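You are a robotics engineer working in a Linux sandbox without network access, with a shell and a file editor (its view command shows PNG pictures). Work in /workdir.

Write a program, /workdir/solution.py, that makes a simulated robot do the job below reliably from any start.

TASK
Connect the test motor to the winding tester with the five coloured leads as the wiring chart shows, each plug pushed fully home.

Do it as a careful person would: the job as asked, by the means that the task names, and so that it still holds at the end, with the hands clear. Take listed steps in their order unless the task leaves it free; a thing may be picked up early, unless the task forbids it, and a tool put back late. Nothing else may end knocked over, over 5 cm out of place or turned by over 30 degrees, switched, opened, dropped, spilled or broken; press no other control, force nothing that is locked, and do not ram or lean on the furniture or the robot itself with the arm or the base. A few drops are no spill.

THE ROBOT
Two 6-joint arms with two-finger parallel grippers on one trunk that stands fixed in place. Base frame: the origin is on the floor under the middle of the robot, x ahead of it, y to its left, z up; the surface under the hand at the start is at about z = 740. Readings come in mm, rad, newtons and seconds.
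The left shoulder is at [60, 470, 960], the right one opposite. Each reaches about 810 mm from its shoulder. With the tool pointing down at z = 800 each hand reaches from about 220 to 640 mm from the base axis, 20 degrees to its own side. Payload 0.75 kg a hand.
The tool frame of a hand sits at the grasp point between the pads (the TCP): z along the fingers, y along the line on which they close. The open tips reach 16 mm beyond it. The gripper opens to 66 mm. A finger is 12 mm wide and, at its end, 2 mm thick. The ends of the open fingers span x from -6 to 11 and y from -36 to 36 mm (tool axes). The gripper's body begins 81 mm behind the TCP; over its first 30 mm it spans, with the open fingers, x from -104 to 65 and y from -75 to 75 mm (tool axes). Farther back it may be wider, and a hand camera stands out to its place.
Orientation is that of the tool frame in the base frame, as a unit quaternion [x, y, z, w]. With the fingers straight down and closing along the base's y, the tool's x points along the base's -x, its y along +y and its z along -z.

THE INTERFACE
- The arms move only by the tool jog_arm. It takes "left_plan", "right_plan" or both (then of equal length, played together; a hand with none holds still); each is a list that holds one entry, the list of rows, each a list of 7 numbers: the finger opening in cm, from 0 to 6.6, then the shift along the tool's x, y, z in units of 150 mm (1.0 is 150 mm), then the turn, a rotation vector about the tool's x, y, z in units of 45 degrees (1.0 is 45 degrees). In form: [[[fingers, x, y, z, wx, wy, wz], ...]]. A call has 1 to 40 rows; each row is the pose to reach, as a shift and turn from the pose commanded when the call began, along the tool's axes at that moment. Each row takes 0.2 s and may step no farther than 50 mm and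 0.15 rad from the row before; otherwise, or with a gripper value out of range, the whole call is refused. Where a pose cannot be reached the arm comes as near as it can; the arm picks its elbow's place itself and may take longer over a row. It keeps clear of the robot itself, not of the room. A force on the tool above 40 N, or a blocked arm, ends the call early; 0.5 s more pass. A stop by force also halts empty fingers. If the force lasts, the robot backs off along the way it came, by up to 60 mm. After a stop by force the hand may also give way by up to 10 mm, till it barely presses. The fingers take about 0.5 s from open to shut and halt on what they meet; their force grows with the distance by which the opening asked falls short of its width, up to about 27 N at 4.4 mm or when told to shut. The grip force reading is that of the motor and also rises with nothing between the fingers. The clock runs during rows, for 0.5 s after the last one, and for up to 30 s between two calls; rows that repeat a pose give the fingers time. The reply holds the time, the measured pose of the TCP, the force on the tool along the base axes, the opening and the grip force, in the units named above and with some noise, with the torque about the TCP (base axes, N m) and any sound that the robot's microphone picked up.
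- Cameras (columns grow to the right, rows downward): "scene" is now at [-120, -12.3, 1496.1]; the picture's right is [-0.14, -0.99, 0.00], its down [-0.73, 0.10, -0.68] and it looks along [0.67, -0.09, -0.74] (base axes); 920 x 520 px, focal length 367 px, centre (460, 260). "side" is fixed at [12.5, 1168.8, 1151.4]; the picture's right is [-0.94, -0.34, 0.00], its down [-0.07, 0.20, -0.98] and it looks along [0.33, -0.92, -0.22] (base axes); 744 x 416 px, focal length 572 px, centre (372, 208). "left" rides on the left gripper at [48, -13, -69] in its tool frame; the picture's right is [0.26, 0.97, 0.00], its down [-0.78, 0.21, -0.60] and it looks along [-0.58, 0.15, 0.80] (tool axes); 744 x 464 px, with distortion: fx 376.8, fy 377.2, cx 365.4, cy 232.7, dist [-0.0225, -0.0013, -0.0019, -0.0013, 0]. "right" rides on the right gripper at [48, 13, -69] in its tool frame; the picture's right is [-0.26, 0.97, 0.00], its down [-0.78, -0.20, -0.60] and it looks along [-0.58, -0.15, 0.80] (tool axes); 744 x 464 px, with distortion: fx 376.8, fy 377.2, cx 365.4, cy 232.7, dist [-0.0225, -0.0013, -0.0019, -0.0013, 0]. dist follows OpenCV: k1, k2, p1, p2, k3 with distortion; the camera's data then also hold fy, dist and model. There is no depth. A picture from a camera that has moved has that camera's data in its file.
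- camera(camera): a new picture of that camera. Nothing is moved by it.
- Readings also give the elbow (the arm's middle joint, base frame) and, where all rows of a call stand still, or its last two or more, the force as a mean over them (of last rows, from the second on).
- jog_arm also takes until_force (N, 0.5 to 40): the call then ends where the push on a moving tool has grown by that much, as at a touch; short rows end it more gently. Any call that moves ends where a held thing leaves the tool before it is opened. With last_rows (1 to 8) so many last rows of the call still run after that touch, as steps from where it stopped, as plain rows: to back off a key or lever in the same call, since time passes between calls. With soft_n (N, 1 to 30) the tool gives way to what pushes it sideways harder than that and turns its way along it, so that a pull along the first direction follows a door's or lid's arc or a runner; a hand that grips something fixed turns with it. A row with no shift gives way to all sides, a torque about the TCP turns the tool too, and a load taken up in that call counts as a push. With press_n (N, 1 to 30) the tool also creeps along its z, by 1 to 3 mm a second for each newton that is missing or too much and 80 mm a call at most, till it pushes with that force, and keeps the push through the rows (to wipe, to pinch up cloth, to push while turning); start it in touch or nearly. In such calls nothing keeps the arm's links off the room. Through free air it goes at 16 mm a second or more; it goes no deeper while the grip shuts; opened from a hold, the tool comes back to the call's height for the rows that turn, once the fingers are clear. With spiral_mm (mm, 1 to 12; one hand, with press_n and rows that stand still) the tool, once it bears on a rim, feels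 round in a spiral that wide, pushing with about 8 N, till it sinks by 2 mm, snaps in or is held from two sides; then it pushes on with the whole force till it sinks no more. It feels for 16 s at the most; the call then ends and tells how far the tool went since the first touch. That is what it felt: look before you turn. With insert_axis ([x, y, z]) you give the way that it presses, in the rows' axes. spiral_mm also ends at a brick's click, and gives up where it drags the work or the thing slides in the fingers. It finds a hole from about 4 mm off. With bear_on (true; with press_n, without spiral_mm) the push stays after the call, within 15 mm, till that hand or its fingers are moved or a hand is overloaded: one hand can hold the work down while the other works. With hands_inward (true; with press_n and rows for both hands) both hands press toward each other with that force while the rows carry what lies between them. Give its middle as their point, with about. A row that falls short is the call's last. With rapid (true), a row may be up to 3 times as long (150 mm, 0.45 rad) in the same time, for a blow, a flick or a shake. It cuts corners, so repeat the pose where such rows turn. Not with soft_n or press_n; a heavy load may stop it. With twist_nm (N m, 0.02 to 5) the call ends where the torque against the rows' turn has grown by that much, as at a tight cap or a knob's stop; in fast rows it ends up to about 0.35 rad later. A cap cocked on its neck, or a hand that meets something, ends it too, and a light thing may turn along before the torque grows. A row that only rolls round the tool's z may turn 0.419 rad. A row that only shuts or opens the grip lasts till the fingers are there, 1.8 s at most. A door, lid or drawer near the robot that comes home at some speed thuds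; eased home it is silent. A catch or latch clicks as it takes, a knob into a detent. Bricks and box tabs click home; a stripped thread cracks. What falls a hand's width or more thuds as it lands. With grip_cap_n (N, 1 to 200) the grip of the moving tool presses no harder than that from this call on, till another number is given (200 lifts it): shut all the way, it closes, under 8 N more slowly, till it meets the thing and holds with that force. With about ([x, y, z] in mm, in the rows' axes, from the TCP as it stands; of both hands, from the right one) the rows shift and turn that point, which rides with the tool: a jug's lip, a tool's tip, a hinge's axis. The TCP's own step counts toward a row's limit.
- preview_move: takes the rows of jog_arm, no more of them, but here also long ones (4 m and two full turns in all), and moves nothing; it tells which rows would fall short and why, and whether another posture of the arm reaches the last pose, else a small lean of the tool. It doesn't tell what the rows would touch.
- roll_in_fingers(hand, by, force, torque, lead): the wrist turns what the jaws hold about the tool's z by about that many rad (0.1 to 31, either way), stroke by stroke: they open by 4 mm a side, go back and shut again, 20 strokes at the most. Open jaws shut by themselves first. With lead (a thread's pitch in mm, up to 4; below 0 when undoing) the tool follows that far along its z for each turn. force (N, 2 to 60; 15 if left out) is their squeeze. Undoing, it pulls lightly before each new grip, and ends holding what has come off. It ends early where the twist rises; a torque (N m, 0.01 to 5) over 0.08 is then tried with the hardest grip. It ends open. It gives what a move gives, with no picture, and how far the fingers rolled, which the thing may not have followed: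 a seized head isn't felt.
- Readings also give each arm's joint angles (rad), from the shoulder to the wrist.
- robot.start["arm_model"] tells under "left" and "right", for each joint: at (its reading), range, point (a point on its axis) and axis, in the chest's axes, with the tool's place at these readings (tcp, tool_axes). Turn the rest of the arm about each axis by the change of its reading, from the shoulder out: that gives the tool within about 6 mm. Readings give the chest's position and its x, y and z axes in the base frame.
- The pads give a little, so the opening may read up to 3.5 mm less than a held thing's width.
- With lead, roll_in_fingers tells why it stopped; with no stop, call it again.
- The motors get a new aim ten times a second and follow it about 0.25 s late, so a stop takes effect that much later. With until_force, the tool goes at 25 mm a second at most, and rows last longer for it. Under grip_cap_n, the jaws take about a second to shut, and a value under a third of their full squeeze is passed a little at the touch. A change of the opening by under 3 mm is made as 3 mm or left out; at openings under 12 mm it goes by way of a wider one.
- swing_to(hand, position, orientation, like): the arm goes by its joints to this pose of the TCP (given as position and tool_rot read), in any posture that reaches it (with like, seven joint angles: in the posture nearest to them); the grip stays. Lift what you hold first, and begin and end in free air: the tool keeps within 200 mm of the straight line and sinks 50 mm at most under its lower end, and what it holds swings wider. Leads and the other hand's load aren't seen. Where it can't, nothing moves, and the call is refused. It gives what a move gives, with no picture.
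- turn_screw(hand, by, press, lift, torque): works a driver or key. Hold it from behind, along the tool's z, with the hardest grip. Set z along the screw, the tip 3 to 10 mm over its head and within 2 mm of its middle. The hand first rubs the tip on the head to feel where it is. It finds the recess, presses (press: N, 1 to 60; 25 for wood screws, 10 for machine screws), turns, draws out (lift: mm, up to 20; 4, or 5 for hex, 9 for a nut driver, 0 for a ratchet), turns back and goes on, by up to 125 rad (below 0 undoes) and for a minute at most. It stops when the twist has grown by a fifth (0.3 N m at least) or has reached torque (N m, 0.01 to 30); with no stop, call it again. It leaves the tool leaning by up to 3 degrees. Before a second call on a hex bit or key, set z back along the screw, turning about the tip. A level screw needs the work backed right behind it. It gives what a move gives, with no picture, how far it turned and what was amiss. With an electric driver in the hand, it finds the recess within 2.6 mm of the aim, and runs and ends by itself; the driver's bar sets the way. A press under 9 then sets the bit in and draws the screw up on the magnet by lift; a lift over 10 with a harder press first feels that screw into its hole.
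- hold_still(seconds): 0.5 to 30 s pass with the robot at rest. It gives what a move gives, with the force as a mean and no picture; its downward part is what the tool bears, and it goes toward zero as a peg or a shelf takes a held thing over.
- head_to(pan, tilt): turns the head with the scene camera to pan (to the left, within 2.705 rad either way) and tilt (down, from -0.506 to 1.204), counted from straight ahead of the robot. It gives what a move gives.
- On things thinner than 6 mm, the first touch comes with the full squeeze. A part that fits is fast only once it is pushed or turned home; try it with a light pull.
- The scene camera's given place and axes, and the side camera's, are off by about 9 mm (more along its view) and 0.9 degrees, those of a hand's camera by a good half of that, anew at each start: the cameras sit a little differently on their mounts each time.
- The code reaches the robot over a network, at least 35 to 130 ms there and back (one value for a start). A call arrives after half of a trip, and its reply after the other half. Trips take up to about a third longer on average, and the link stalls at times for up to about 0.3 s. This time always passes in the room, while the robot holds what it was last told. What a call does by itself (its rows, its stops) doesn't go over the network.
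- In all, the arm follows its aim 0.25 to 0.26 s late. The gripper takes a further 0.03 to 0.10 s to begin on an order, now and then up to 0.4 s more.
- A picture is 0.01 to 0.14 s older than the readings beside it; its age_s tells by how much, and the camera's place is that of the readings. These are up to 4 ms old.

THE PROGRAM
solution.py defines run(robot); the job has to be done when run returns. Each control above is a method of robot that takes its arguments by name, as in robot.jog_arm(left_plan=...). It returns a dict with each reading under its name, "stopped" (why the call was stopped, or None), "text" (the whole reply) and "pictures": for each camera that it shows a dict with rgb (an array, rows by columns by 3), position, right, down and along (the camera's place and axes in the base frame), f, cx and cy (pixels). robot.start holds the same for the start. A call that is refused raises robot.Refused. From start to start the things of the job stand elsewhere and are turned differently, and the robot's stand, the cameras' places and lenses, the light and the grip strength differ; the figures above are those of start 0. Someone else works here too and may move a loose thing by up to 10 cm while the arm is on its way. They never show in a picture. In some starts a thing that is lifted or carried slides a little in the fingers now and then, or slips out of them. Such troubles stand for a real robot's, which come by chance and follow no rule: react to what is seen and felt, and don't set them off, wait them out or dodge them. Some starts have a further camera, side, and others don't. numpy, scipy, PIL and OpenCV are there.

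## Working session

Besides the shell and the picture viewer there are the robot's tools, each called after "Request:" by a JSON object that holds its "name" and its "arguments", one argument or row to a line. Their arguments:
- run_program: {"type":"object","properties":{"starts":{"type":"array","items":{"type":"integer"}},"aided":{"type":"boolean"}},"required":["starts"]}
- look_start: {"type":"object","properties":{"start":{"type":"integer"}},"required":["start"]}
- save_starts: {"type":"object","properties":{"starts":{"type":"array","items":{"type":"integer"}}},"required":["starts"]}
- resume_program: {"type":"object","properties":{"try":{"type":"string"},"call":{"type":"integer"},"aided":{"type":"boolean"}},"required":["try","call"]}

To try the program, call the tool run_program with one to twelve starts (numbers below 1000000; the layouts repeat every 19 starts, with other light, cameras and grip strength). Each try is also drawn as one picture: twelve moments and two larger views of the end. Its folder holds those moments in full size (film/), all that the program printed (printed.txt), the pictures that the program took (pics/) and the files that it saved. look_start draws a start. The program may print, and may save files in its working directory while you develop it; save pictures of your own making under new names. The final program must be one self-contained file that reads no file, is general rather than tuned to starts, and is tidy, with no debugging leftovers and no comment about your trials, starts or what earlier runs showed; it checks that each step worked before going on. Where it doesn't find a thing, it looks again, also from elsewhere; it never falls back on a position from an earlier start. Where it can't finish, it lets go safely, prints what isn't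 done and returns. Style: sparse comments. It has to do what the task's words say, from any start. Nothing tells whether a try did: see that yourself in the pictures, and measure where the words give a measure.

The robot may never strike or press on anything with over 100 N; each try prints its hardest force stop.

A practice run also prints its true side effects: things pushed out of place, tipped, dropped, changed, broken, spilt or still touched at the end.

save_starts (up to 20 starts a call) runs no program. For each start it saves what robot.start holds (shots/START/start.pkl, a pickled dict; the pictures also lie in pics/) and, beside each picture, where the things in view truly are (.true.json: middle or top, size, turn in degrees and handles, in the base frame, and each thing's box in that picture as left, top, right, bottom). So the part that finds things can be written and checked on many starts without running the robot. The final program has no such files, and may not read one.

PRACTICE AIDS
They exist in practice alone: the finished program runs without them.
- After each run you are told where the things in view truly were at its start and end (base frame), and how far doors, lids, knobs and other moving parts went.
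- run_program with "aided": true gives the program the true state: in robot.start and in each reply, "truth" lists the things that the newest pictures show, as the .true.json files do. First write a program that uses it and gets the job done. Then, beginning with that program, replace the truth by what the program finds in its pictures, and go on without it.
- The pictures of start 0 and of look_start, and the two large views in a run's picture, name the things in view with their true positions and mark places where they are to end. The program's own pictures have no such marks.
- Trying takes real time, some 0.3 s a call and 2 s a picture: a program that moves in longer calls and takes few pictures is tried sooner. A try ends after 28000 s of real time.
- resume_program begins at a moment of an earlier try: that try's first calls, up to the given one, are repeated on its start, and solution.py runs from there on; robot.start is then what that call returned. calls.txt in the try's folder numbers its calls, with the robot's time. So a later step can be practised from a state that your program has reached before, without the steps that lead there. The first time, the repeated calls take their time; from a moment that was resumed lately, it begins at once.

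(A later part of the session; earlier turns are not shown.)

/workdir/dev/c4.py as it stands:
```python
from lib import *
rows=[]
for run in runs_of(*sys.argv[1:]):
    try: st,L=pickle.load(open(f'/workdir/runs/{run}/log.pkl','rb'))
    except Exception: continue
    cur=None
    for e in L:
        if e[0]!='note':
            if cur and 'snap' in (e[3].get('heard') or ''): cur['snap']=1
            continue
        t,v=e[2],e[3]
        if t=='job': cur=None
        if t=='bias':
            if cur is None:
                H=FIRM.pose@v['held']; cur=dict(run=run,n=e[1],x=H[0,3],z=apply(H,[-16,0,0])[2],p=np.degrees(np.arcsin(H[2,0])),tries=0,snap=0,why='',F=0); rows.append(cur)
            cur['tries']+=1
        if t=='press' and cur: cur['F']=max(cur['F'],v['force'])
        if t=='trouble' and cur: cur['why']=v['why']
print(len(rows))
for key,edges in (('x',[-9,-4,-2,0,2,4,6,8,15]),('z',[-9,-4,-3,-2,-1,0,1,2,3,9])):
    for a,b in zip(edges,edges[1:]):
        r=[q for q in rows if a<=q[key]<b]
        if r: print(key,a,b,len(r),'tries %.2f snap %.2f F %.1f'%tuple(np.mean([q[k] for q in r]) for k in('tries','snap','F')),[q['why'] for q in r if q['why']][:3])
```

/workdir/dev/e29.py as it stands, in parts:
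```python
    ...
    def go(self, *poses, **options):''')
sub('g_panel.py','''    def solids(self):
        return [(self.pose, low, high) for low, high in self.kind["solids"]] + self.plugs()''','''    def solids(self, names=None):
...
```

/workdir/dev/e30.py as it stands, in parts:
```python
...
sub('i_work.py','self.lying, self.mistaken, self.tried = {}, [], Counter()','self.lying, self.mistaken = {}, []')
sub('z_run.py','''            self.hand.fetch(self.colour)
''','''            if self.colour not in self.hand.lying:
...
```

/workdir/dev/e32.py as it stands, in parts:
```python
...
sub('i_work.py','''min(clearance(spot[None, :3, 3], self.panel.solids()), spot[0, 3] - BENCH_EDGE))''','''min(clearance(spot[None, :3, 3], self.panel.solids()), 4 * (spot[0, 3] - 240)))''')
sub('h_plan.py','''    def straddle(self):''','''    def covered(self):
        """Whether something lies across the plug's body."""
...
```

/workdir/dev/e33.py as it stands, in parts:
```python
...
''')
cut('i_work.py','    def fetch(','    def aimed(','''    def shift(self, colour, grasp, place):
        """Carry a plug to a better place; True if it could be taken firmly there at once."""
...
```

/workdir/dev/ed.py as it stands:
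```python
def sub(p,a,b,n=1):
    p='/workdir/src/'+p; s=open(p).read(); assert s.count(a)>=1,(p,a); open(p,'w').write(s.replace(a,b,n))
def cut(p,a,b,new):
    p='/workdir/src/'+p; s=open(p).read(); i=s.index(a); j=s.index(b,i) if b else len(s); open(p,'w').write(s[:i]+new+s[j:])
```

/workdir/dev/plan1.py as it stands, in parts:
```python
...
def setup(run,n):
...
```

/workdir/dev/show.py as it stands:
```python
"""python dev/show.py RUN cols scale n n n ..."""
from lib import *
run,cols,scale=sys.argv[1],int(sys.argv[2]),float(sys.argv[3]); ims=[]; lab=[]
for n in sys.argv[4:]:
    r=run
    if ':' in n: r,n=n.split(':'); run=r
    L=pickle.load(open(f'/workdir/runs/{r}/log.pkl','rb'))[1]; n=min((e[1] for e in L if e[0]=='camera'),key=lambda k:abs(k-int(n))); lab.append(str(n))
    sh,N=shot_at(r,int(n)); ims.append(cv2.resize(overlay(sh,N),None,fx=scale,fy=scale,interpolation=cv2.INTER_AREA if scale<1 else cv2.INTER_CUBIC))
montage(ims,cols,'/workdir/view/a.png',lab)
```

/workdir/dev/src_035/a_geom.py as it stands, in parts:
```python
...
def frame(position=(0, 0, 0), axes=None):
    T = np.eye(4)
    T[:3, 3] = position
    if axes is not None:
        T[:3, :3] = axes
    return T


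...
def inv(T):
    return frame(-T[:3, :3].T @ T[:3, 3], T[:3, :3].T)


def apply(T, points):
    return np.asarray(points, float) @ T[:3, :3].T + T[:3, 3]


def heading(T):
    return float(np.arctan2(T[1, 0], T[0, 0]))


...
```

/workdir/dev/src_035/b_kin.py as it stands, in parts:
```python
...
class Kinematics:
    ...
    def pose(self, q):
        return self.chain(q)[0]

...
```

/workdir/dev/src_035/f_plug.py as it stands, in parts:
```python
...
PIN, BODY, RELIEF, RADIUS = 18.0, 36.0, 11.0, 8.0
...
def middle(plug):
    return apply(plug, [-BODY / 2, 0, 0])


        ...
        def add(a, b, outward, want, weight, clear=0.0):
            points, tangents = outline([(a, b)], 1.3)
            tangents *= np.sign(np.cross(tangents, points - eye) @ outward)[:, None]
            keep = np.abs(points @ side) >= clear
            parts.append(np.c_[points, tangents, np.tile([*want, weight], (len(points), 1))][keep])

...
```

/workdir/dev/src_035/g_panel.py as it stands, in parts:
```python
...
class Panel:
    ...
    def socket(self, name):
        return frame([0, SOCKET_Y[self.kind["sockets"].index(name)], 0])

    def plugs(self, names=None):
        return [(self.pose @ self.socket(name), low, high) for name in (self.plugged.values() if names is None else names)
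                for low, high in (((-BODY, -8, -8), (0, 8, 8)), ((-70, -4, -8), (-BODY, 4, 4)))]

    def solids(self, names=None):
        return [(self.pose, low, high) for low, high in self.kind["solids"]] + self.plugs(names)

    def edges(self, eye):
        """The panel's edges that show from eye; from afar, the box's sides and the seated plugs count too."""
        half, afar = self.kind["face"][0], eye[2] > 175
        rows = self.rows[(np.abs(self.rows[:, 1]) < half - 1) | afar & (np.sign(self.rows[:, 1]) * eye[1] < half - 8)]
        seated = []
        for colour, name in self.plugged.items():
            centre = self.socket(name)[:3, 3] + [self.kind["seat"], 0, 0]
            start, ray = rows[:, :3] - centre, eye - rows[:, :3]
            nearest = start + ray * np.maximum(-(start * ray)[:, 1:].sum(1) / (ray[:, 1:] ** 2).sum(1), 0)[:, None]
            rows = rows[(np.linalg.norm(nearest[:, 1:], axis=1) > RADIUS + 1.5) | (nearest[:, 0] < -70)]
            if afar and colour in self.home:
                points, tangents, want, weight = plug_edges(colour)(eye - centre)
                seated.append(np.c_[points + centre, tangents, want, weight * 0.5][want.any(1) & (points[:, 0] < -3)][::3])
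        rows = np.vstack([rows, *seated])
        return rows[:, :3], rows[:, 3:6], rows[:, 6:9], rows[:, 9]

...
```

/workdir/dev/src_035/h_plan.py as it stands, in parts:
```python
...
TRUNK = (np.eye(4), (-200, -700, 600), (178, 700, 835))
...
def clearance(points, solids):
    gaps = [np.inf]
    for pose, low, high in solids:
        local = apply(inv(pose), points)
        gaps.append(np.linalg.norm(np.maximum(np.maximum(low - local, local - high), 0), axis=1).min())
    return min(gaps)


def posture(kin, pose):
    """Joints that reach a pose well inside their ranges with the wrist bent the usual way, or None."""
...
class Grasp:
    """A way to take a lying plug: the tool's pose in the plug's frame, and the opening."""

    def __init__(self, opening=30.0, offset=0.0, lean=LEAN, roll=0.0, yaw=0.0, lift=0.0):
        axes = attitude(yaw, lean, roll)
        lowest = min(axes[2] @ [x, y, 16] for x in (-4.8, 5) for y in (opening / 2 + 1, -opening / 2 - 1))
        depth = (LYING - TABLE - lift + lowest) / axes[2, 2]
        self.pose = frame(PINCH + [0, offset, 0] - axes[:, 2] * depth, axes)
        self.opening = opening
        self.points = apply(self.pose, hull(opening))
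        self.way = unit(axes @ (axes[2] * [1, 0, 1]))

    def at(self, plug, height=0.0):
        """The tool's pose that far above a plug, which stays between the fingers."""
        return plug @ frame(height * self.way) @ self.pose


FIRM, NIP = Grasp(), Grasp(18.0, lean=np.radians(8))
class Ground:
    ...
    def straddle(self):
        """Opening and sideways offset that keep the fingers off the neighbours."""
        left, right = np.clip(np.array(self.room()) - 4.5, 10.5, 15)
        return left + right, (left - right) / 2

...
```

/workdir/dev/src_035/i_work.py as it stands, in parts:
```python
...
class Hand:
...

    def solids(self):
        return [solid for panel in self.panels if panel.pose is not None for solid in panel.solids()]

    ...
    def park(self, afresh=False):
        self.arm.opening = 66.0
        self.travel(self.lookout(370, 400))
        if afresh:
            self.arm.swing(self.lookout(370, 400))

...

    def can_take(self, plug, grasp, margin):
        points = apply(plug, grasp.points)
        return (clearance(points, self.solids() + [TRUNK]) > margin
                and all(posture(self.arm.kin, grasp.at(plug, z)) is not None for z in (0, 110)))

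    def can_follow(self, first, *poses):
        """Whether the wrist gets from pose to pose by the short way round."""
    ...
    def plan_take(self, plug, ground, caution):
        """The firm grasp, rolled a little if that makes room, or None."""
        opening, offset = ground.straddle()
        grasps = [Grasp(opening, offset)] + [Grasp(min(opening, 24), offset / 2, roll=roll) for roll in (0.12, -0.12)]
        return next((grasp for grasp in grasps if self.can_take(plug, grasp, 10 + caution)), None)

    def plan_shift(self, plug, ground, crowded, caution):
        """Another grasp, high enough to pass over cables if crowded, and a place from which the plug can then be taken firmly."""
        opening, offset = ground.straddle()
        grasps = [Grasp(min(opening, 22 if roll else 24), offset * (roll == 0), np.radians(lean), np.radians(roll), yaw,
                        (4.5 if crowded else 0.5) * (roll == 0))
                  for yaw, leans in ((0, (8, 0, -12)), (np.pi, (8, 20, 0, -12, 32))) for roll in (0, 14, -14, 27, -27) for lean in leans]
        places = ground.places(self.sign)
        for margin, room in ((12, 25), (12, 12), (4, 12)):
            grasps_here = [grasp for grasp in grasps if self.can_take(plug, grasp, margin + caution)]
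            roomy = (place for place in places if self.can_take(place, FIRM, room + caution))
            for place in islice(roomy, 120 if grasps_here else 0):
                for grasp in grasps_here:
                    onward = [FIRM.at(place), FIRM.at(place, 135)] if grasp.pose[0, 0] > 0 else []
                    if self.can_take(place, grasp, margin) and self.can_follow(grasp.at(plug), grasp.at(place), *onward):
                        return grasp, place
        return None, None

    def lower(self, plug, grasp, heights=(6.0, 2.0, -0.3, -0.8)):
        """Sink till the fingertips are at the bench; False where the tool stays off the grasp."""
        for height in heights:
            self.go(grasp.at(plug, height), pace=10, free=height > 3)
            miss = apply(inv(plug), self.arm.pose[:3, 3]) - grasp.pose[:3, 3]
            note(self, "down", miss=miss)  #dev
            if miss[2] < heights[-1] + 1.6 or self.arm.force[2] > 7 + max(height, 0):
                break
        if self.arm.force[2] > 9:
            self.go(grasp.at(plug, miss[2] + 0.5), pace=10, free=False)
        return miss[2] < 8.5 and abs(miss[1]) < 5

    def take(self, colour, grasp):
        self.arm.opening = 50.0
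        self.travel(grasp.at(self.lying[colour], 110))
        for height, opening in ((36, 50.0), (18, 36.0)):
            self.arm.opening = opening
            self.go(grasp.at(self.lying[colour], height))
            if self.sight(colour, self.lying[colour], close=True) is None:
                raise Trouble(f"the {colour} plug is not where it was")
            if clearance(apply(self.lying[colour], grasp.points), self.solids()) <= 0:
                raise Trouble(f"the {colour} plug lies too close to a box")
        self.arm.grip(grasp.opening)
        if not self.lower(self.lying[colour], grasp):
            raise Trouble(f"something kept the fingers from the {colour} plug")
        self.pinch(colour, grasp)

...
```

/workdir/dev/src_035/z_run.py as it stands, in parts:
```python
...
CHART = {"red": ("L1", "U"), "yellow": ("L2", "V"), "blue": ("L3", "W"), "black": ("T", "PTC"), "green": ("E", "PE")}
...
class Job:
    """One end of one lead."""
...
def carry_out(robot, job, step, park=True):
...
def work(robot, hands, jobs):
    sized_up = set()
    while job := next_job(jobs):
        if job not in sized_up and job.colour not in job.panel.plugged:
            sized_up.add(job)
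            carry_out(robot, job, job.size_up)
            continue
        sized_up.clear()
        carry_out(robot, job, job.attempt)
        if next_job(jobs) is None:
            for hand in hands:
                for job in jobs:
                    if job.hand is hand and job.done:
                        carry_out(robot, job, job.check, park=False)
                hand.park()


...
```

```bash
cd /workdir/dev && python show.py 035_start91 3 0.66 23 525 531 561 563 567
```

```text
(no output)
```

View /workdir/view/a.png

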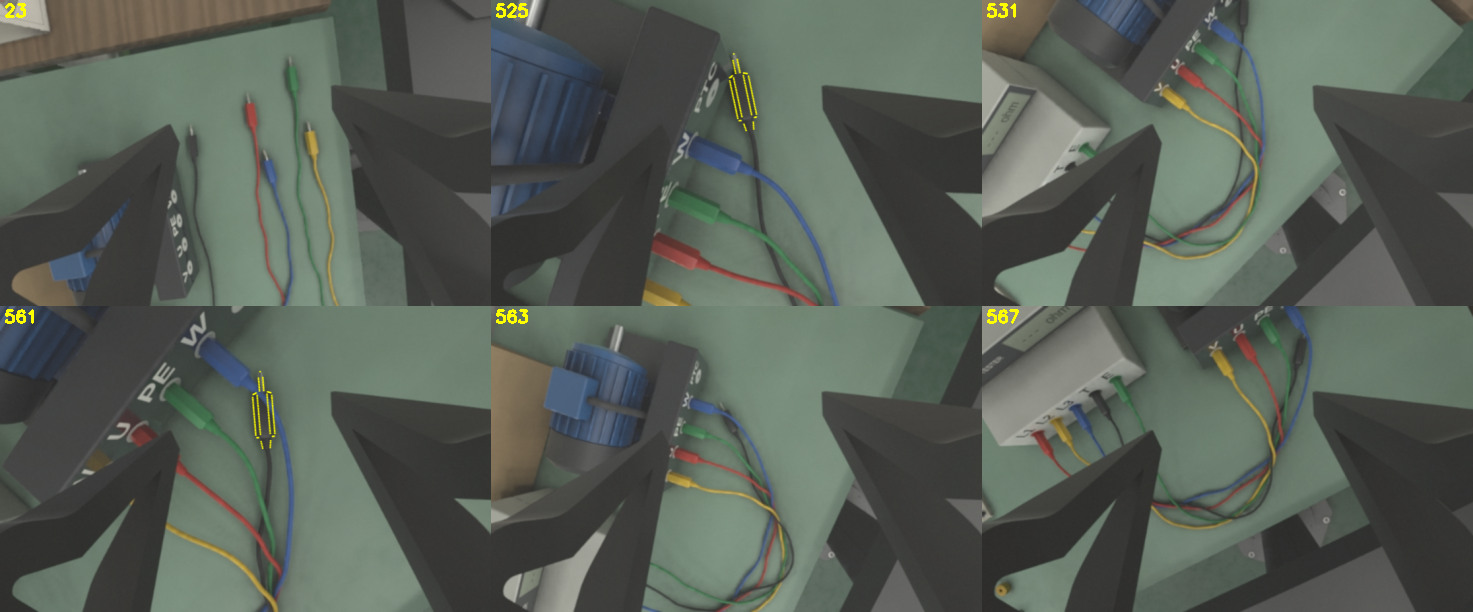

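```bash
cd /workdir/dev && cat > plan4.py <<'E'
from plan1 import *
for run,n in (('035_start91',525),('035_start91',561),('032_start53',549),('032_start53',578)):
    h,c,plug,g=setup(run,n); print(run,n,apply(inv(h.panel.pose),middle(plug)).round(),np.degrees(heading(plug)).round())
    S=h.solids(); stiff=[s for s in S if s[1][0]!=-70]
    best=[]
    for yaw in (0,np.pi):
      for roll in (0,14,-14,27,-27,36,-36):
        for lean in (32,20,8,0,-12,-22):
          for dx in (0,-9,8):
            G=Grasp(22,0,np.radians(lean),np.radians(roll),yaw,0.5*(roll==0)); P=plug@frame([dx,0,0])
            a,b=clearance(apply(P,G.points),S),clearance(apply(P,G.points),stiff)
            if b>2 and all(posture(h.arm.kin,G.at(P,z)) is not None for z in(0,110)): best.append((round(a),round(b),round(np.degrees(yaw)),roll,lean,dx))
    print('  all',sorted(best)[::-1][:6]); print('  stiff',sorted(best,key=lambda r:-r[1])[:5]); print('  usual',sorted([r for r in best if r[5]==0 and abs(r[3])<30 and r[4]>-20],key=lambda r:-r[1])[:5])
E
python plan4.py; cd ..; grep -h " job " runs/03[245]_start*/notes.txt | awk '{$1="";print}' | grep -v "set()" | sort | uniq -c | sort -rn | head; for r in runs/034_start5[6-9] runs/034_start6[0-7] runs/035_start{68,69,70,71,72,73,74}; do echo $(basename $r) $(grep " job " $r/notes.txt | grep -v "set()" | awk '{print $5 $6 $7}' | sort -u); done
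```

```text
035_start91 525 [-13. -89. -34.] -54.0
  all [(6, 6, 0, 36, 20, -9), (4, 4, 180, -27, -12, -9), (3, 3, 0, 36, 32, 0)]
  stiff [(6, 6, 0, 36, 20, -9), (4, 4, 180, -27, -12, -9), (3, 3, 0, 36, 32, 0)]
  usual []
035_start91 561 [-60. -32. -35.] -44.0
  all [(6, 27, 0, 36, 32, -9), (6, 24, 0, 36, 20, -9), (5, 10, 180, -27, 0, -9), (5, 10, 0, 27, 0, -9), (4, 20, 0, 36, 32, 0), (3, 21, 0, 27, 20, -9)]
  stiff [(6, 27, 0, 36, 32, -9), (1, 25, 0, 27, 32, -9), (6, 24, 0, 36, 20, -9), (2, 22, 180, -27, -22, -9), (3, 21, 0, 27, 20, -9)]
  usual [(2, 17, 0, 27, 32, 0), (0, 15, 0, 14, 32, 0), (1, 13, 0, 27, 20, 0), (0, 10, 0, 14, 20, 0), (3, 10, 180, -27, -12, 0)]
032_start53 549 [-19. -76. -33.] -59.0
  all [(7, 7, 180, -36, -12, 0), (6, 6, 180, -36, 8, -9), (4, 4, 0, 36, 20, 8), (3, 3, 180, -27, -12, 0), (3, 3, 180, -36, -12, 8), (3, 3, 0, 36, -12, -9)]
  stiff [(7, 7, 180, -36, -12, 0), (6, 6, 180, -36, 8, -9), (4, 4, 0, 36, 20, 8), (3, 3, 0, 27, 8, 0), (3, 3, 0, 36, -12, -9)]
  usual [(3, 3, 0, 27, 8, 0), (3, 3, 180, -27, -12, 0)]
032_start53 578 [-75.  -5. -34.] -39.0
  all [(8, 40, 0, 36, 32, -9), (8, 34, 0, 14, 32, -9), (6, 29, 180, -14, -22, -9), (5, 38, 0, 27, 32, -9), (5, 28, 0, 14, 20, -9), (4, 38, 0, 36, 20, -9)]
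  stiff [(8, 40, 0, 36, 32, -9), (5, 38, 0, 27, 32, -9), (4, 38, 0, 36, 20, -9), (1, 35, 0, 27, 20, -9), (2, 35, 180, -27, -22, -9)]
  usual [(0, 31, 0, 27, 32, 0), (0, 28, 0, 27, 20, 0), (2, 27, 0, 14, 32, 0), (0, 24, 180, -27, -12, 0), (2, 21, 0, 0, 32, 0)]
     11  l job black T {'L3'}
      9  r job yellow V {'U'}
      9  l job red L1 {'L2'}
      9  l job green E {'T'}
034_start56
034_start57
034_start58
034_start59
034_start60 L1{'L2'}
034_start61
034_start62
034_start63
034_start64
034_start65 L1{'L2'}
034_start66
034_start67
035_start68
035_start69
035_start70 V{'U'}
035_start71
035_start72
035_start73 E{'T'} T{'L3'}
035_start74
```

```bash
cd /workdir/dev && python - <<'E'
from ed import *
f='g_panel.py'
cut(f,'    def plugs(self','    def edges(','''    def plugs(self, names=None, length=70):
        """Boxes round the plugs in these sockets, with their cables as far as that length from the panel."""
        return [(self.pose @ self.socket(name), low, high) for name in (self.plugged.values() if names is None else names)
                for low, high in (((-BODY, -8, -8), (0, 8, 8)), ((-length, -4, -8), (-BODY, 4, 4)))]

    def solids(self, names=None, length=70):
        return [(self.pose, low, high) for low, high in self.kind["solids"]] + self.plugs(names, length)

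''')
f='h_plan.py'
sub(f,'roll=0.0, yaw=0.0, lift=0.0):','roll=0.0, yaw=0.0, lift=0.0, back=0.0):')
sub(f,'PINCH + [0, offset, 0] - axes','PINCH + [-back, offset, 0] - axes')
f='i_work.py'
sub(f,'''    def solids(self):
        return [solid for panel in self.panels if panel.pose is not None for solid in panel.solids()]''','''    def solids(self, length=70):
        return [solid for panel in self.panels if panel.pose is not None for solid in panel.solids(length=length)]''')
sub(f,'''    def can_take(self, plug, grasp, margin):
        points = apply(plug, grasp.points)
        return (clearance(points, self.solids() + [TRUNK]) > margin''','''    def can_take(self, plug, grasp, margin, length=70):
        points = apply(plug, grasp.points)
        return (clearance(points, self.solids(length) + [TRUNK]) > margin''')
cut(f,'''        opening, offset = ground.straddle()
        grasps = [Grasp(min(opening, 22 if roll''','''    def lower(''','''        opening, offset = ground.straddle()

        def grasp_for(yaw, roll, lean, back=0):
            return Grasp(min(opening, 22 if roll else 24), offset * (roll == 0), np.radians(lean), np.radians(roll), yaw,
                         (4.5 if crowded else 0.5) * (roll == 0), back)

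        rolls, leans = (0, 14, -14, 27, -27, 34, -34), (8, 0, -12, 20, 32)
        usual = [grasp_for(yaw, roll, lean) for yaw in (0, np.pi) for roll in rolls[:5] for lean in leans[:5 if yaw else 3]]
        awkward = [grasp_for(yaw, roll, lean, back) for roll in rolls for back in (0, 9) for yaw in (0, np.pi) for lean in leans]
        places = ground.places(self.sign)
        for grasps, margin, room, length in ((usual, 12, 25, 70), (usual, 12, 12, 70), (usual, 4, 12, 70),
                                             (awkward, 10, 12, BODY + RELIEF), (awkward, 3, 12, BODY + RELIEF)):
            grasps = [grasp for grasp in grasps if self.can_take(plug, grasp, margin + caution, length)]
            roomy = (place for place in places if self.can_take(place, FIRM, room + caution))
            for place in islice(roomy, 120 if grasps else 0):
                for grasp in grasps:
                    onward = [FIRM.at(place), FIRM.at(place, 135)] if grasp.pose[0, 0] > 0 else []
                    if self.can_take(place, grasp, margin) and self.can_follow(grasp.at(plug), grasp.at(place), *onward):
                        return grasp, place
        return None, None

''')
sub(f,'grasp.points), self.solids()) <= 0:','grasp.points), self.solids(BODY + RELIEF)) <= 0:')
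f='z_run.py'
sub(f,'''        carry_out(robot, job, job.attempt)
        if next_job''','''        carry_out(robot, job, job.attempt)
        mate = next(other for other in jobs if other.colour == job.colour and other is not job)
        if job.done and mate.colour not in mate.panel.plugged:
            sized_up.add(mate)
            carry_out(robot, mate, mate.size_up)
        if next_job''')
E
sed -i "s/^for run,n in .*/for run,n in (('034_start67',602),('034_start65',103),('032_start53',549),('032_start53',578),('035_start91',525),('035_start91',561)):/" plan2.py; python plan2.py | sed 's/np.float64//g; s/array//g'
cat > p_tow.py <<'E'
def probe(robot,hands,N):
    h=hands[0 if N['job']['side']=='left' else 1]
    job=Job(h,N['job']['colour'],N['job']['name'])
    mate=Job(hands[h is hands[0]],job.colour,CHART[job.colour][h is hands[0]])
    h.park(afresh=True)
    work(robot,hands,[job,mate])
E
python res.py 035_start91 523 p_tow.py
```

```text
034_start67 [ 521. -305.  740.] -78.0 -> (([ 499., -330.,  740.]), (-20.0), ([-0.3,  0.4, -0.8]), 16) 2.0 s
034_start65 [ 521. -223.  746.] -87.0 -> (([ 507., -224.,  746.]), (-10.0), ([ 0. ,  0.2, -1. ]), 25) 0.7 s
032_start53 [ 501. -224.  748.] -59.0 -> (([ 459., -283.,  748.]), (-60.0), ([ 0.2,  0.4, -0.9]), 3) 1.3 s
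032_start53 [ 444. -153.  747.] -39.0 -> (([ 405., -233.,  747.]), (-40.0), ([ 0.5,  0. , -0.8]), 3) 0.8 s
035_start91 [ 506. -236.  747.] -54.0 -> (([ 479., -256.,  747.]), (-10.0), ([ 0.2,  0.4, -0.9]), 4) 1.1 s
035_start91 [ 458. -180.  748.] -44.0 -> (([ 409., -188.,  748.]), (-40.0), ([ 0.5,  0.2, -0.8]), 0) 0.5 s
state of call 523
```

Request:
{"name": "resume_program", "arguments": {
  "try": "035_start91",
  "call": 523
}}

```text
start 91: the program crashed; ended at 734 s after 162 calls; force stops 0; side effects: none; picture: runs/036_start91/film.png
truly, at the start (base frame, mm): red test lead middle [377.0, 11.0, 743.0]; red plug middle [372.0, 331.0, 747.0], turned 1.0 degrees; red plug middle [382.0, -309.0, 747.0], turned 1.0 degrees; yellow test lead middle [274.0, 71.0, 743.0]; yellow plug middle [257.0, 391.0, 747.0], turned 3.0 degrees; yellow plug middle [291.0, -249.0, 747.0], turned 3.0 degrees; blue test lead middle [388.0, 102.0, 744.0]; blue plug middle [421.0, 418.0, 747.0], turned -5.0 degrees; blue plug middle [364.0, -213.0, 747.0], turned 8.0 degrees; black test lead middle [505.0, 48.0, 743.0]; black plug middle [523.0, 368.0, 747.0], turned -3.0 degrees; black plug middle [487.0, -272.0, 747.0], turned -3.0 degrees; green test lead middle [310.0, -34.0, 743.0]; green plug middle [312.0, 286.0, 747.0], turned 0.0 degrees; green plug middle [308.0, -355.0, 747.0], turned 0.0 degrees; test motor middle [608.0, -149.0, 810.0], turned -87.0 degrees
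truly, at the end (base frame, mm): red test lead middle [379.0, 43.0, 756.0]; red plug middle [539.0, 239.0, 782.0], turned -88.0 degrees; red plug middle [501.0, -114.0, 782.0], turned 93.0 degrees; yellow test lead middle [363.0, 48.0, 758.0]; yellow plug middle [540.0, 199.0, 782.0], turned -88.0 degrees; yellow plug middle [499.0, -74.0, 782.0], turned 93.0 degrees; blue test lead middle [384.0, 0.0, 760.0]; blue plug middle [542.0, 159.0, 782.0], turned -88.0 degrees; blue plug middle [505.0, -194.0, 782.0], turned 93.0 degrees; black test lead middle [384.0, -46.0, 756.0]; black plug middle [543.0, 119.0, 782.0], turned -88.0 degrees; black plug middle [508.0, -234.0, 782.0], turned 93.0 degrees; green test lead middle [368.0, -2.0, 757.0]; green plug middle [544.0, 79.0, 782.0], turned -89.0 degrees; green plug middle [503.0, -154.0, 782.0], turned 93.0 degrees; winding tester middle [641.0, 162.0, 802.0], turned -88.0 degrees
PTC: the black plug lies too close to a box
PTC: the black plug has slid in the fingers
Traceback (most recent call last):
  File "solution.py", line 1629, in run
    try: probe(robot,hands,NOTES)
         ~~~~~^^^^^^^^^^^^^^^^^^^
  File "solution.py", line 1636, in probe
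    work(robot,hands,[job,mate])
    ~~~~^^^^^^^^^^^^^^^^^^^^^^^^
  File "solution.py", line 1559, in work
    carry_out(robot, job, job.check, park=False)
    ~~~~~~~~~^^^^^^^^^^^^^^^^^^^^^^^^^^^^^^^^^^^
  File "solution.py", line 1506, in carry_out
    step()
    ~~~~^^
  File "solution.py", line 1438, in check
    if not self.seen_home():
           ~~~~~~~~~~~~~~^^
  File "solution.py", line 1428, in seen_home
    insertion.out = out
    ^^^^^^^^^^^^^
AttributeError: 'NoneType' object has no attribute 'out' and no __dict__ for setting new attributes
```

```bash
cd /workdir && grep -v " aim \| press " runs/036_start91/notes.txt | awk '$1<125' | cut -c1-140 | head -64; cd dev; python show.py 036_start91 3 0.66 9 11 24 32 48 62
```

```text
3 r job black PTC set()
5 r sight black score 0.80 plug [ 516. -251.  746.] -54 0.72/105
5 r size {'blue': 2}
6 r job black PTC set()
8 r sight black score 0.79 plug [ 517. -251.  747.] -54 0.70/101
8 r ground [22. 22.] False False
8 r shift plug [ 516. -251.  746.] -54 place [ 496. -258.  746.] -10 grasp [-28.  -7.  13.] 174
12 r sight black score 0.69 plug [ 516. -251.  746.] -54 0.47/57
14 r sight black score 0.68 plug [ 518. -256.  747.] -53 0.57/69
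14 r trouble the black plug lies too close to a box
19 r job black PTC set()
21 r sight black score 0.80 plug [ 521. -259.  745.] -54 0.72/104
21 r size {'red': np.float64(2.0)}
22 r job black PTC set()
24 r sight black score 0.79 plug [ 517. -250.  747.] -54 0.71/103
24 r ground [22. 22.] False False
30 r tow black plug [369. -63. 747.] -60
33 r tow black plug [358. -67. 747.] -60
35 r tow black plug [358. -67. 747.] -60
37 r down [ 0.5 -0.5  8. ] F [-2. -4.  1.]
38 r down [ 0.2 -0.4  5.1] F [-2. -4.  1.]
39 r down [-0.8  1.2  1.4] F [-2. -4.  1.]
40 r down [-0.7  0.7  0.8] F [2. 4. 2.]
41 r down [-0.8  0.8  0.5] F [-1.  0. 10.]
44 r down [0.  3.1] F [ 2.  4. -2.]
45 r down [0.2 3.1] F [-0. -0. -3.]
46 r down [0.4 3.1] F [ 1.  4. -1.]
47 r down [0.6 3.1] F [-1. -4.  1.]
48 r down [0.8 3.1] F [-1. -5.  1.]
49 r down [1.  3.1] F [-2. -4.  2.]
53 r survey black score 0.51 plug [ 510. -213.  745.] -42
55 r survey black score 0.53 plug [ 492. -206.  745.] -48
57 r survey black score 0.62 plug [ 502. -198.  745.] -30
59 r survey black score 0.70 plug [ 480. -191.  745.] -36
61 r sight black score 0.79 plug [ 480. -191.  745.] -36 0.77/111
61 r ground [22.   9.5] False True
61 r shift plug [ 472. -193.  747.] -44 place [ 416. -192.  747.] -40 grasp [-30.  -7.  13.] -9
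64 r sight black score 0.86 plug [ 472. -193.  747.] -44 0.59/66
66 r sight black score 0.86 plug [ 471. -192.  745.] -43 0.63/71
68 r down [ 2.6 -3.6  5.3] F [-2. -2.  2.]
69 r down [ 0.4 -1.2  2.2] F [-3. -4.  6.]
70 r down [ 0.4 -0.3  2. ] F [-7. -6. 11.]
74 r feel black 0.53/47 [13.1  0.1 -0.8] [-27. -11.  -3.] gap 12.9
76 r down [ 1.1 -2.4  5.2] F [ 0. -2.  3.]
77 r down [-0.1 -0.1  2.5] F [-0. -2.  2.]
78 r down [0.2 0.9 0.7] F [-1. -2.  3.]
83 r sight black score 0.69 plug [ 418. -192.  746.] -40 0.69/87
83 r crept [10.2 -1.1 -0.2] yaw -0.37
84 r down [-5.7  0.8  1.9] F [ 3.  3. -1.]
85 r down [-3.4  2.8  1.7] F [-9. -4. 11.]
89 r feel black 0.64/68 [11.7 -1.4 -3. ] [-37.   4.  -2.] gap 12.9
89 r trouble the black plug has slid in the fingers
91 r down [-1.5 -2.8  2.5] F [-2.  2.  6.]
92 r down [-0.6 -2.1  2.3] F [-4. -1.  7.]
93 r down [-0.2 -1.3  2.3] F [-5. -4. 10.]
99 r job black PTC set()
101 r sight black score 0.80 plug [ 433. -209.  747.] -43 0.83/122
101 r size {'blue': np.float64(2.0)}
102 r job black PTC set()
104 r sight black score 0.79 plug [ 440. -222.  747.] -61 0.79/114
104 r ground [15.5 22. ] False False
104 r shift plug [ 442. -223.  747.] -61 place [ 413. -239.  747.] -60 grasp [-17.  -7.  13.] -4
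107 r sight black score 0.91 plug [ 442. -223.  747.] -61 0.81/99
109 r sight black score 0.86 plug [ 439. -221.  747.] -62 0.79/95
```

View /workdir/view/a.png

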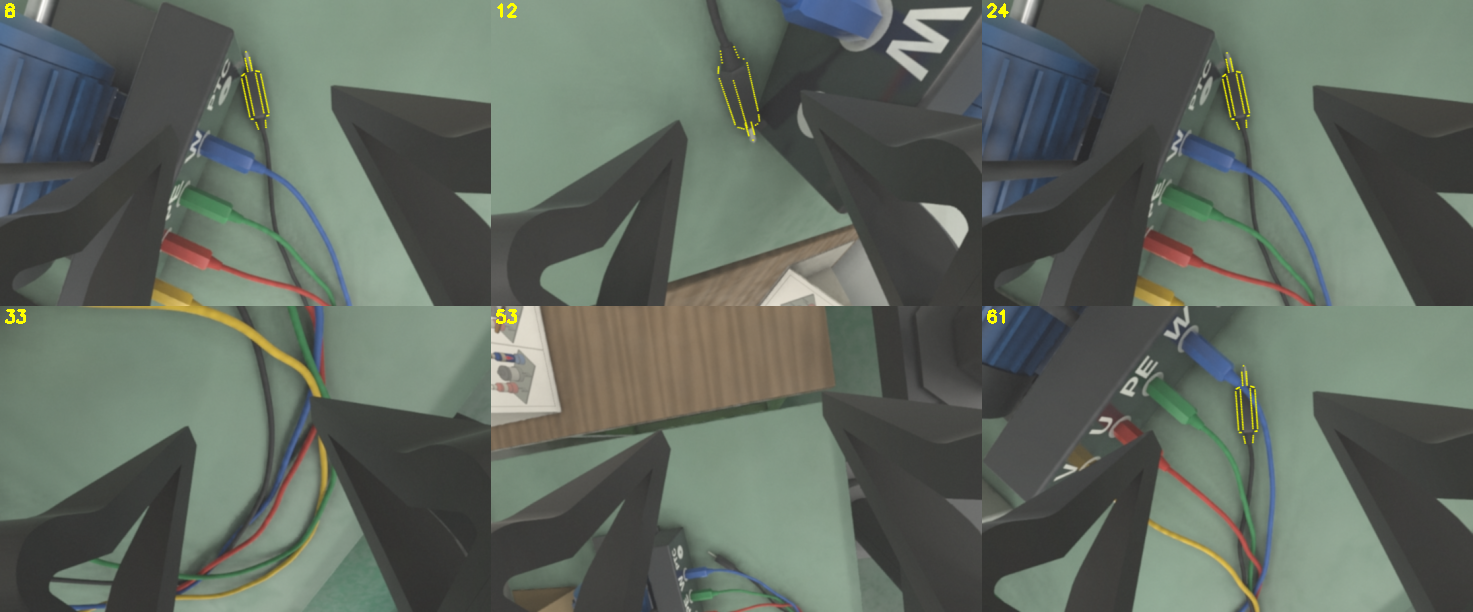

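```bash
cd /workdir/dev && python c4.py 034 035 | cut -c1-150; cd ..; for f in runs/03[45]_start*/notes.txt; do grep -B12 "trouble.*slid" $f | grep " feel \| crept \| trouble \| aim " | awk -v r=$(echo $f | cut -c6-16) '/ crept /{c=$0} / feel /{l=$0} / aim /{a=1} / trouble /{print r, l, (c?"CREPT":""), (a?"AIM":""); c="";a=0}'; done | cut -c1-120; grep -B14 "cannot be seen" runs/035_start71/notes.txt | grep -v feel | cut -c1-100; python dev/brief.py 035 | grep "green>E .*bias" | cut -c1-250
```

```text
240
x -4 -2 1 tries 1.00 snap 1.00 F 9.0 []
x -2 0 71 tries 1.06 snap 1.00 F 8.3 []
x 0 2 124 tries 1.02 snap 0.99 F 8.4 ['socket PE cannot be seen']
x 2 4 27 tries 1.33 snap 0.93 F 8.4 ['the green plug did not go into E']
x 4 6 12 tries 1.00 snap 1.00 F 10.7 []
x 6 8 4 tries 1.00 snap 1.00 F 9.5 []
x 8 15 1 tries 1.00 snap 1.00 F 7.0 []
z -4 -3 12 tries 1.25 snap 0.92 F 9.2 []
z -3 -2 11 tries 1.18 snap 1.00 F 8.3 []
z -2 -1 41 tries 1.02 snap 1.00 F 8.4 []
z -1 0 109 tries 1.04 snap 0.99 F 8.3 ['socket PE cannot be seen']
z 0 1 65 tries 1.09 snap 0.98 F 8.7 ['the green plug did not go into E']
z 1 2 1 tries 1.00 snap 1.00 F 7.0 []
z 3 9 1 tries 1.00 snap 1.00 F 11.0 []
034_start58 54 l feel black 0.69/75 [ 8.1 -0.2  0.4] [ 9. -1. -0.] gap 14.4 CREPT 
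034_start58 146 l feel blue 0.82/89 [ 1.  -0.  -3.4] [ 3. -0.  0.] gap 14.4  
034_start62 290 r feel black 0.82/98 [11.8  0.1  0.6] [ 3. -1.  0.] gap 14.6 CREPT 
034_start63 617 r feel black 0.87/90 [ 2.1 -0.  -4.2] [-12.   1.  -1.] gap 14.0 CREPT 
034_start64 129 r feel black 0.80/71 [10.2  0.9 -1.6] [-29.  -1.   1.] gap 12.7 CREPT 
034_start64 366 r feel blue 0.78/69 [ 2.2 -0.2 -3.8] [-13.  -1.  -1.] gap 14.2  
034_start64 406 r feel blue 0.87/105 [11.8  0.3  1.2] [ 1. -2.  1.] gap 14.6 CREPT 
035_start68 62 l feel black 0.81/93 [ 7.5  0.7 -5.1] [0. 3. 2.] gap 14.4 CREPT 
035_start68 245 l feel green 0.64/63 [ 3.2  0.3 -2.9] [ 5. 13.  0.] gap 14.4 CREPT 
035_start71 457 r feel black 0.69/82 [10.5  0.3  0. ] [6. 0. 0.] gap 14.4 CREPT 
035_start72 54 l feel black 0.69/79 [ 6.8 -0.5 -3.9] [-0.  1. -1.] gap 14.6 CREPT 
035_start72 81 l feel black 0.66/58 [ 0.5  0.  -4.8] [12. -2.  1.] gap 14.2  
035_start73 536 l feel black 0.67/83 [15.1  0.9 -1.5] [-4.  3.  2.] gap 14.6 CREPT 
035_start74 416 r feel blue 0.80/70 [ 2.4  0.1 -3.3] [27. -2.  1.] gap 12.9  
035_start74 459 r feel blue 0.58/52 [-0.5  0.3 -6.4] [-16.  -1.   0.] gap 14.0 CREPT 
035_start75 450 r feel blue 0.88/79 [ 3.5  0.  -4.1] [-16.   1.  -0.] gap 14.1  
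035_start75 476 r feel blue 0.75/78 [ 1.9  0.5 -5.9] [-10.   4.   1.] gap 14.4  
035_start75 621 r feel blue 0.88/85 [14.1 -0.2 -0.5] [-27.   1.  -0.] gap 12.9 CREPT 
587 r down [ 1.3 -0.4  0.7] F [-4. -3. 10.]
594 r hoist 0
596 r view 0.77/235 panel [ 526. -245.  771.] -15
598 r aim 0.33/44 [-22.7   3.1  45.9] PE
600 r aim 0.07/4 [-11.3  -4.4  -0.8] PE
600 r bias [0. 0. 0.]
602 r aim 0.23/10 [-6.3  0.8  0.8] PE
604 r aim 0.06/6 [-2.2  0.6  0.4] PE
604 r trouble socket PE cannot be seen
259 l green>E held x2.6 z-1.1 p8 g14.4 |11 bias[0. -0. -0.2] |9 bias[0. -0. -0.2] bias[0. 0. -2.] |14 bias[0. 0. 2.] |9 <380 l trouble the green plug did not go into E>
```

```bash
cd /workdir/dev && awk '$1>=280 && $1<=345' ../runs/035_start68/notes.txt | cut -c1-100 | awk '/ feel /{f=$0; next} / press /{p=$5" "$9 $10 $11 $12; next} / aim /{print $1, $4, $5,$6,$7,$8, "| F", p, "|", substr(f, index(f,"[")); p=""; next} {print}' | head -40; python show.py 035_start68 3 0.66 290 300 312 035_start71:596 598 602
```

```text
281 1.00/60 [-25.9 -0.5 38.5] E | F  | [ 2.4  0.3 -1.8] [3. 9. 1.] gap 14.8
283 1.00/21 [-12.6 1.6 -5. ] | F  | [ 2.4  0.2 -1.9] [3. 9. 1.] gap 14.8
283 l bias [0. 0. 0.]
285 1.00/40 [-7.1 0.6 -0. ] | F  | [ 2.4  0.2 -1.4] [3. 7. 1.] gap 14.4
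287 1.00/44 [-1.8 1.6 -0.4] E | F  | [ 3.   0.4 -1.3] [4. 6. 1.] gap 14.4
289 1.00/20 [-11.6 1.4 -4.9] E | F  | [ 2.4  0.3 -1.5] [3. 6. 1.] gap 14.4
291 1.00/37 [-7.8 0.3 -0.4] E | F  | [ 2.4  0.2 -1.6] [3. 7. 1.] gap 14.4
293 1.00/43 [-4.7 -0.2 0.3] E | F  | [ 2.5  0.3 -1.6] [3. 6. 1.] gap 14.4
295 1.00/45 [-1.3 1.7 2.3] E | F  | [2.9 0.7 0.5] [4. 2. 2.] gap 14.4
297 1.00/25 [-9.8 0.6 -0.4] E | F  | [2.9 0.7 0.5] [4. 2. 2.] gap 14.4
299 1.00/30 [-6.2 0.3 -1.2] E | F  | [2.9 0.7 0.5] [4. 2. 2.] gap 14.4
301 1.00/41 [-2.5 0.4 -0.4] E | F  | [3.  0.8 0.8] [4. 2. 2.] gap 14.4
303 1.00/47 [-0.2 0.2 -0.6] E | F 0.00 [-3.5.1.] | [3.  0.8 0.9] [4. 2. 2.] gap 14.4
305 1.00/46 [-0.1 -0.5 -0.9] E | F 0.00 [-4.5.2.] | [2.9 0.8 0.9] [4. 3. 2.] gap 14.4
307 1.00/46 [ 0.1 -0.5 -1. | F 1.50 [-5.0.2.] | [2.9 0.8 0.9] [4. 3. 2.] gap 14.4
309 1.00/37 [ 0.8 -1.7 -0.9] | F 3.00 [-2.-1.1.] | [4.1 1.  3.4] [4. 2. 2.] gap 14.4
311 1.00/40 [ 0.3 -0.5 -3. | F 3.00 [-3.-0.1.] | [3.5 1.  3.4] [4. 1. 2.] gap 14.4
313 1.00/37 [ 0.1 -0.8 -4. | F 4.50 [-7.3.-0.] | [3.2 0.9 2.7] [4. 1. 2.] gap 14.4
316 1.00/15 [-10.6 -0.5 -0.5] E | F  | [3.2 0.9 2.7] [4. 1. 2.] gap 14.4
316 l bias [ 0.  -0.  -0.2]
318 1.00/24 [-6.9 1.4 -0.8] E | F  | [3.2 0.9 2.7] [4. 1. 2.] gap 14.4
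320 1.00/30 [-3.8 -0.4 -0.5] E | F  | [3.2 0.9 2.6] [4. 1. 2.] gap 14.4
322 1.00/35 [-3.1 -0.8 -4.8] E | F 0.00 [-2.3.0.] | [ 2.7  0.2 -0.7] [3. 3. 1.] gap 14.4
325 1.00/26 [-9.8 -0.9 -1. ] | F  | [ 2.7  0.2 -0.9] [3. 3. 1.] gap 14.4
325 l bias [ 0.  -0.  -0.2]
327 1.00/36 [-6.3 1.4 0.3] E | F  | [ 2.7  0.2 -0.8] [3. 3. 1.] gap 14.4
329 1.00/45 [-2.4 -1.2 1.4] E | F  | [ 2.9  0.2 -0.5] [3. 2. 1.] gap 14.4
331 1.00/14 [-9.6 0.7 -6.4] E | F  | [ 2.7  0.3 -0.4] [4. 3. 1.] gap 14.4
333 1.00/35 [-6.1 -2.3 1.3] E | F  | [ 2.6  0.2 -0.7] [3. 3. 1.] gap 14.4
335 1.00/44 [-2.5 0.1 -0.3] E | F  | [ 3.2  0.5 -0.3] [4. 3. 1.] gap 14.4
337 1.00/40 [-2.7 -0.6 0.3] E | F 0.00 [-2.3.1.] | [3.  0.8 1.4] [4. 1. 2.] gap 14.4
339 1.00/47 [ 0.2 0.9 -0. | F 1.50 [-5.5.2.] | [3.2 0.8 1.6] [4. 1. 2.] gap 14.4
341 1.00/47 [ 0.2 0.7 -0.1] | F 1.50 [-7.6.3.] | [3.1 0.8 1.8] [5. 1. 2.] gap 14.4
343 1.00/40 [-0.1 -2. -5.7] E | F 3.00 [-3.-2.2.] | [2.8 0.4 0.1] [3. 1. 2.] gap 14.4
```

View /workdir/view/a.png

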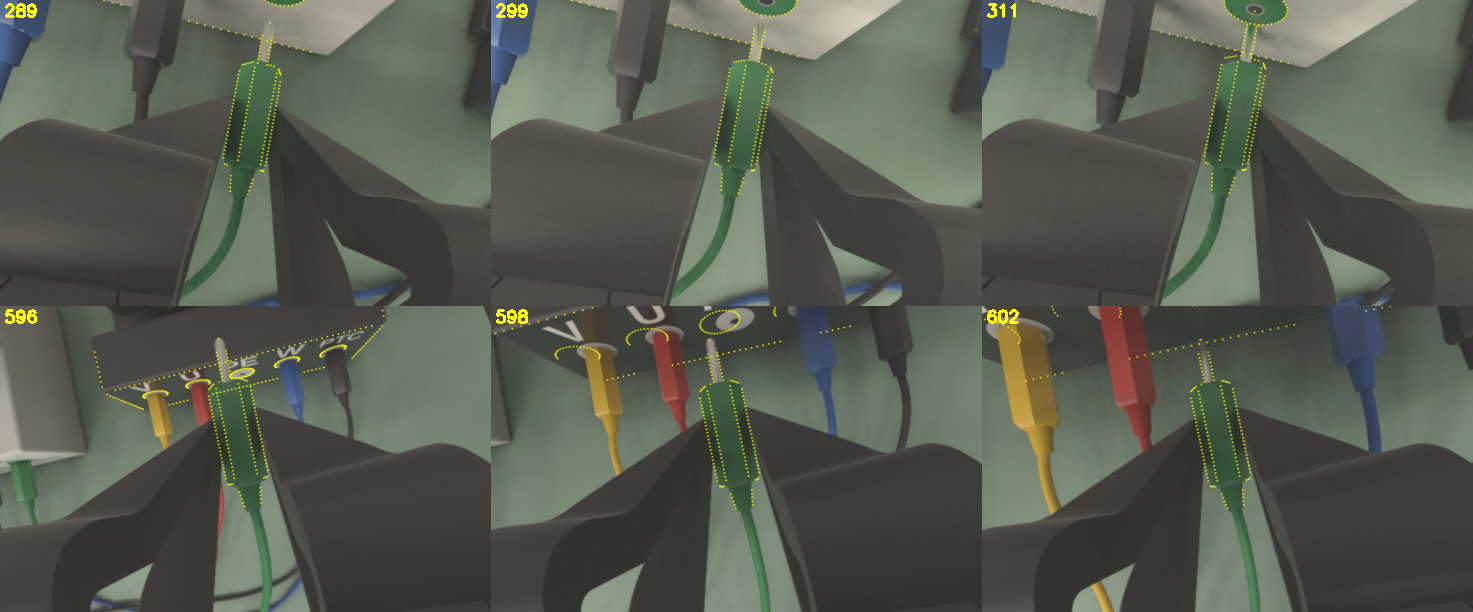

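```bash
cd /workdir/dev && python - <<'E'
from ed import *
sub('i_work.py','plug has slid in the fingers','plug is not held well enough')
E
cd .. && python build.py dev && cp -r src dev/src_037
```

```text
(no output)
```

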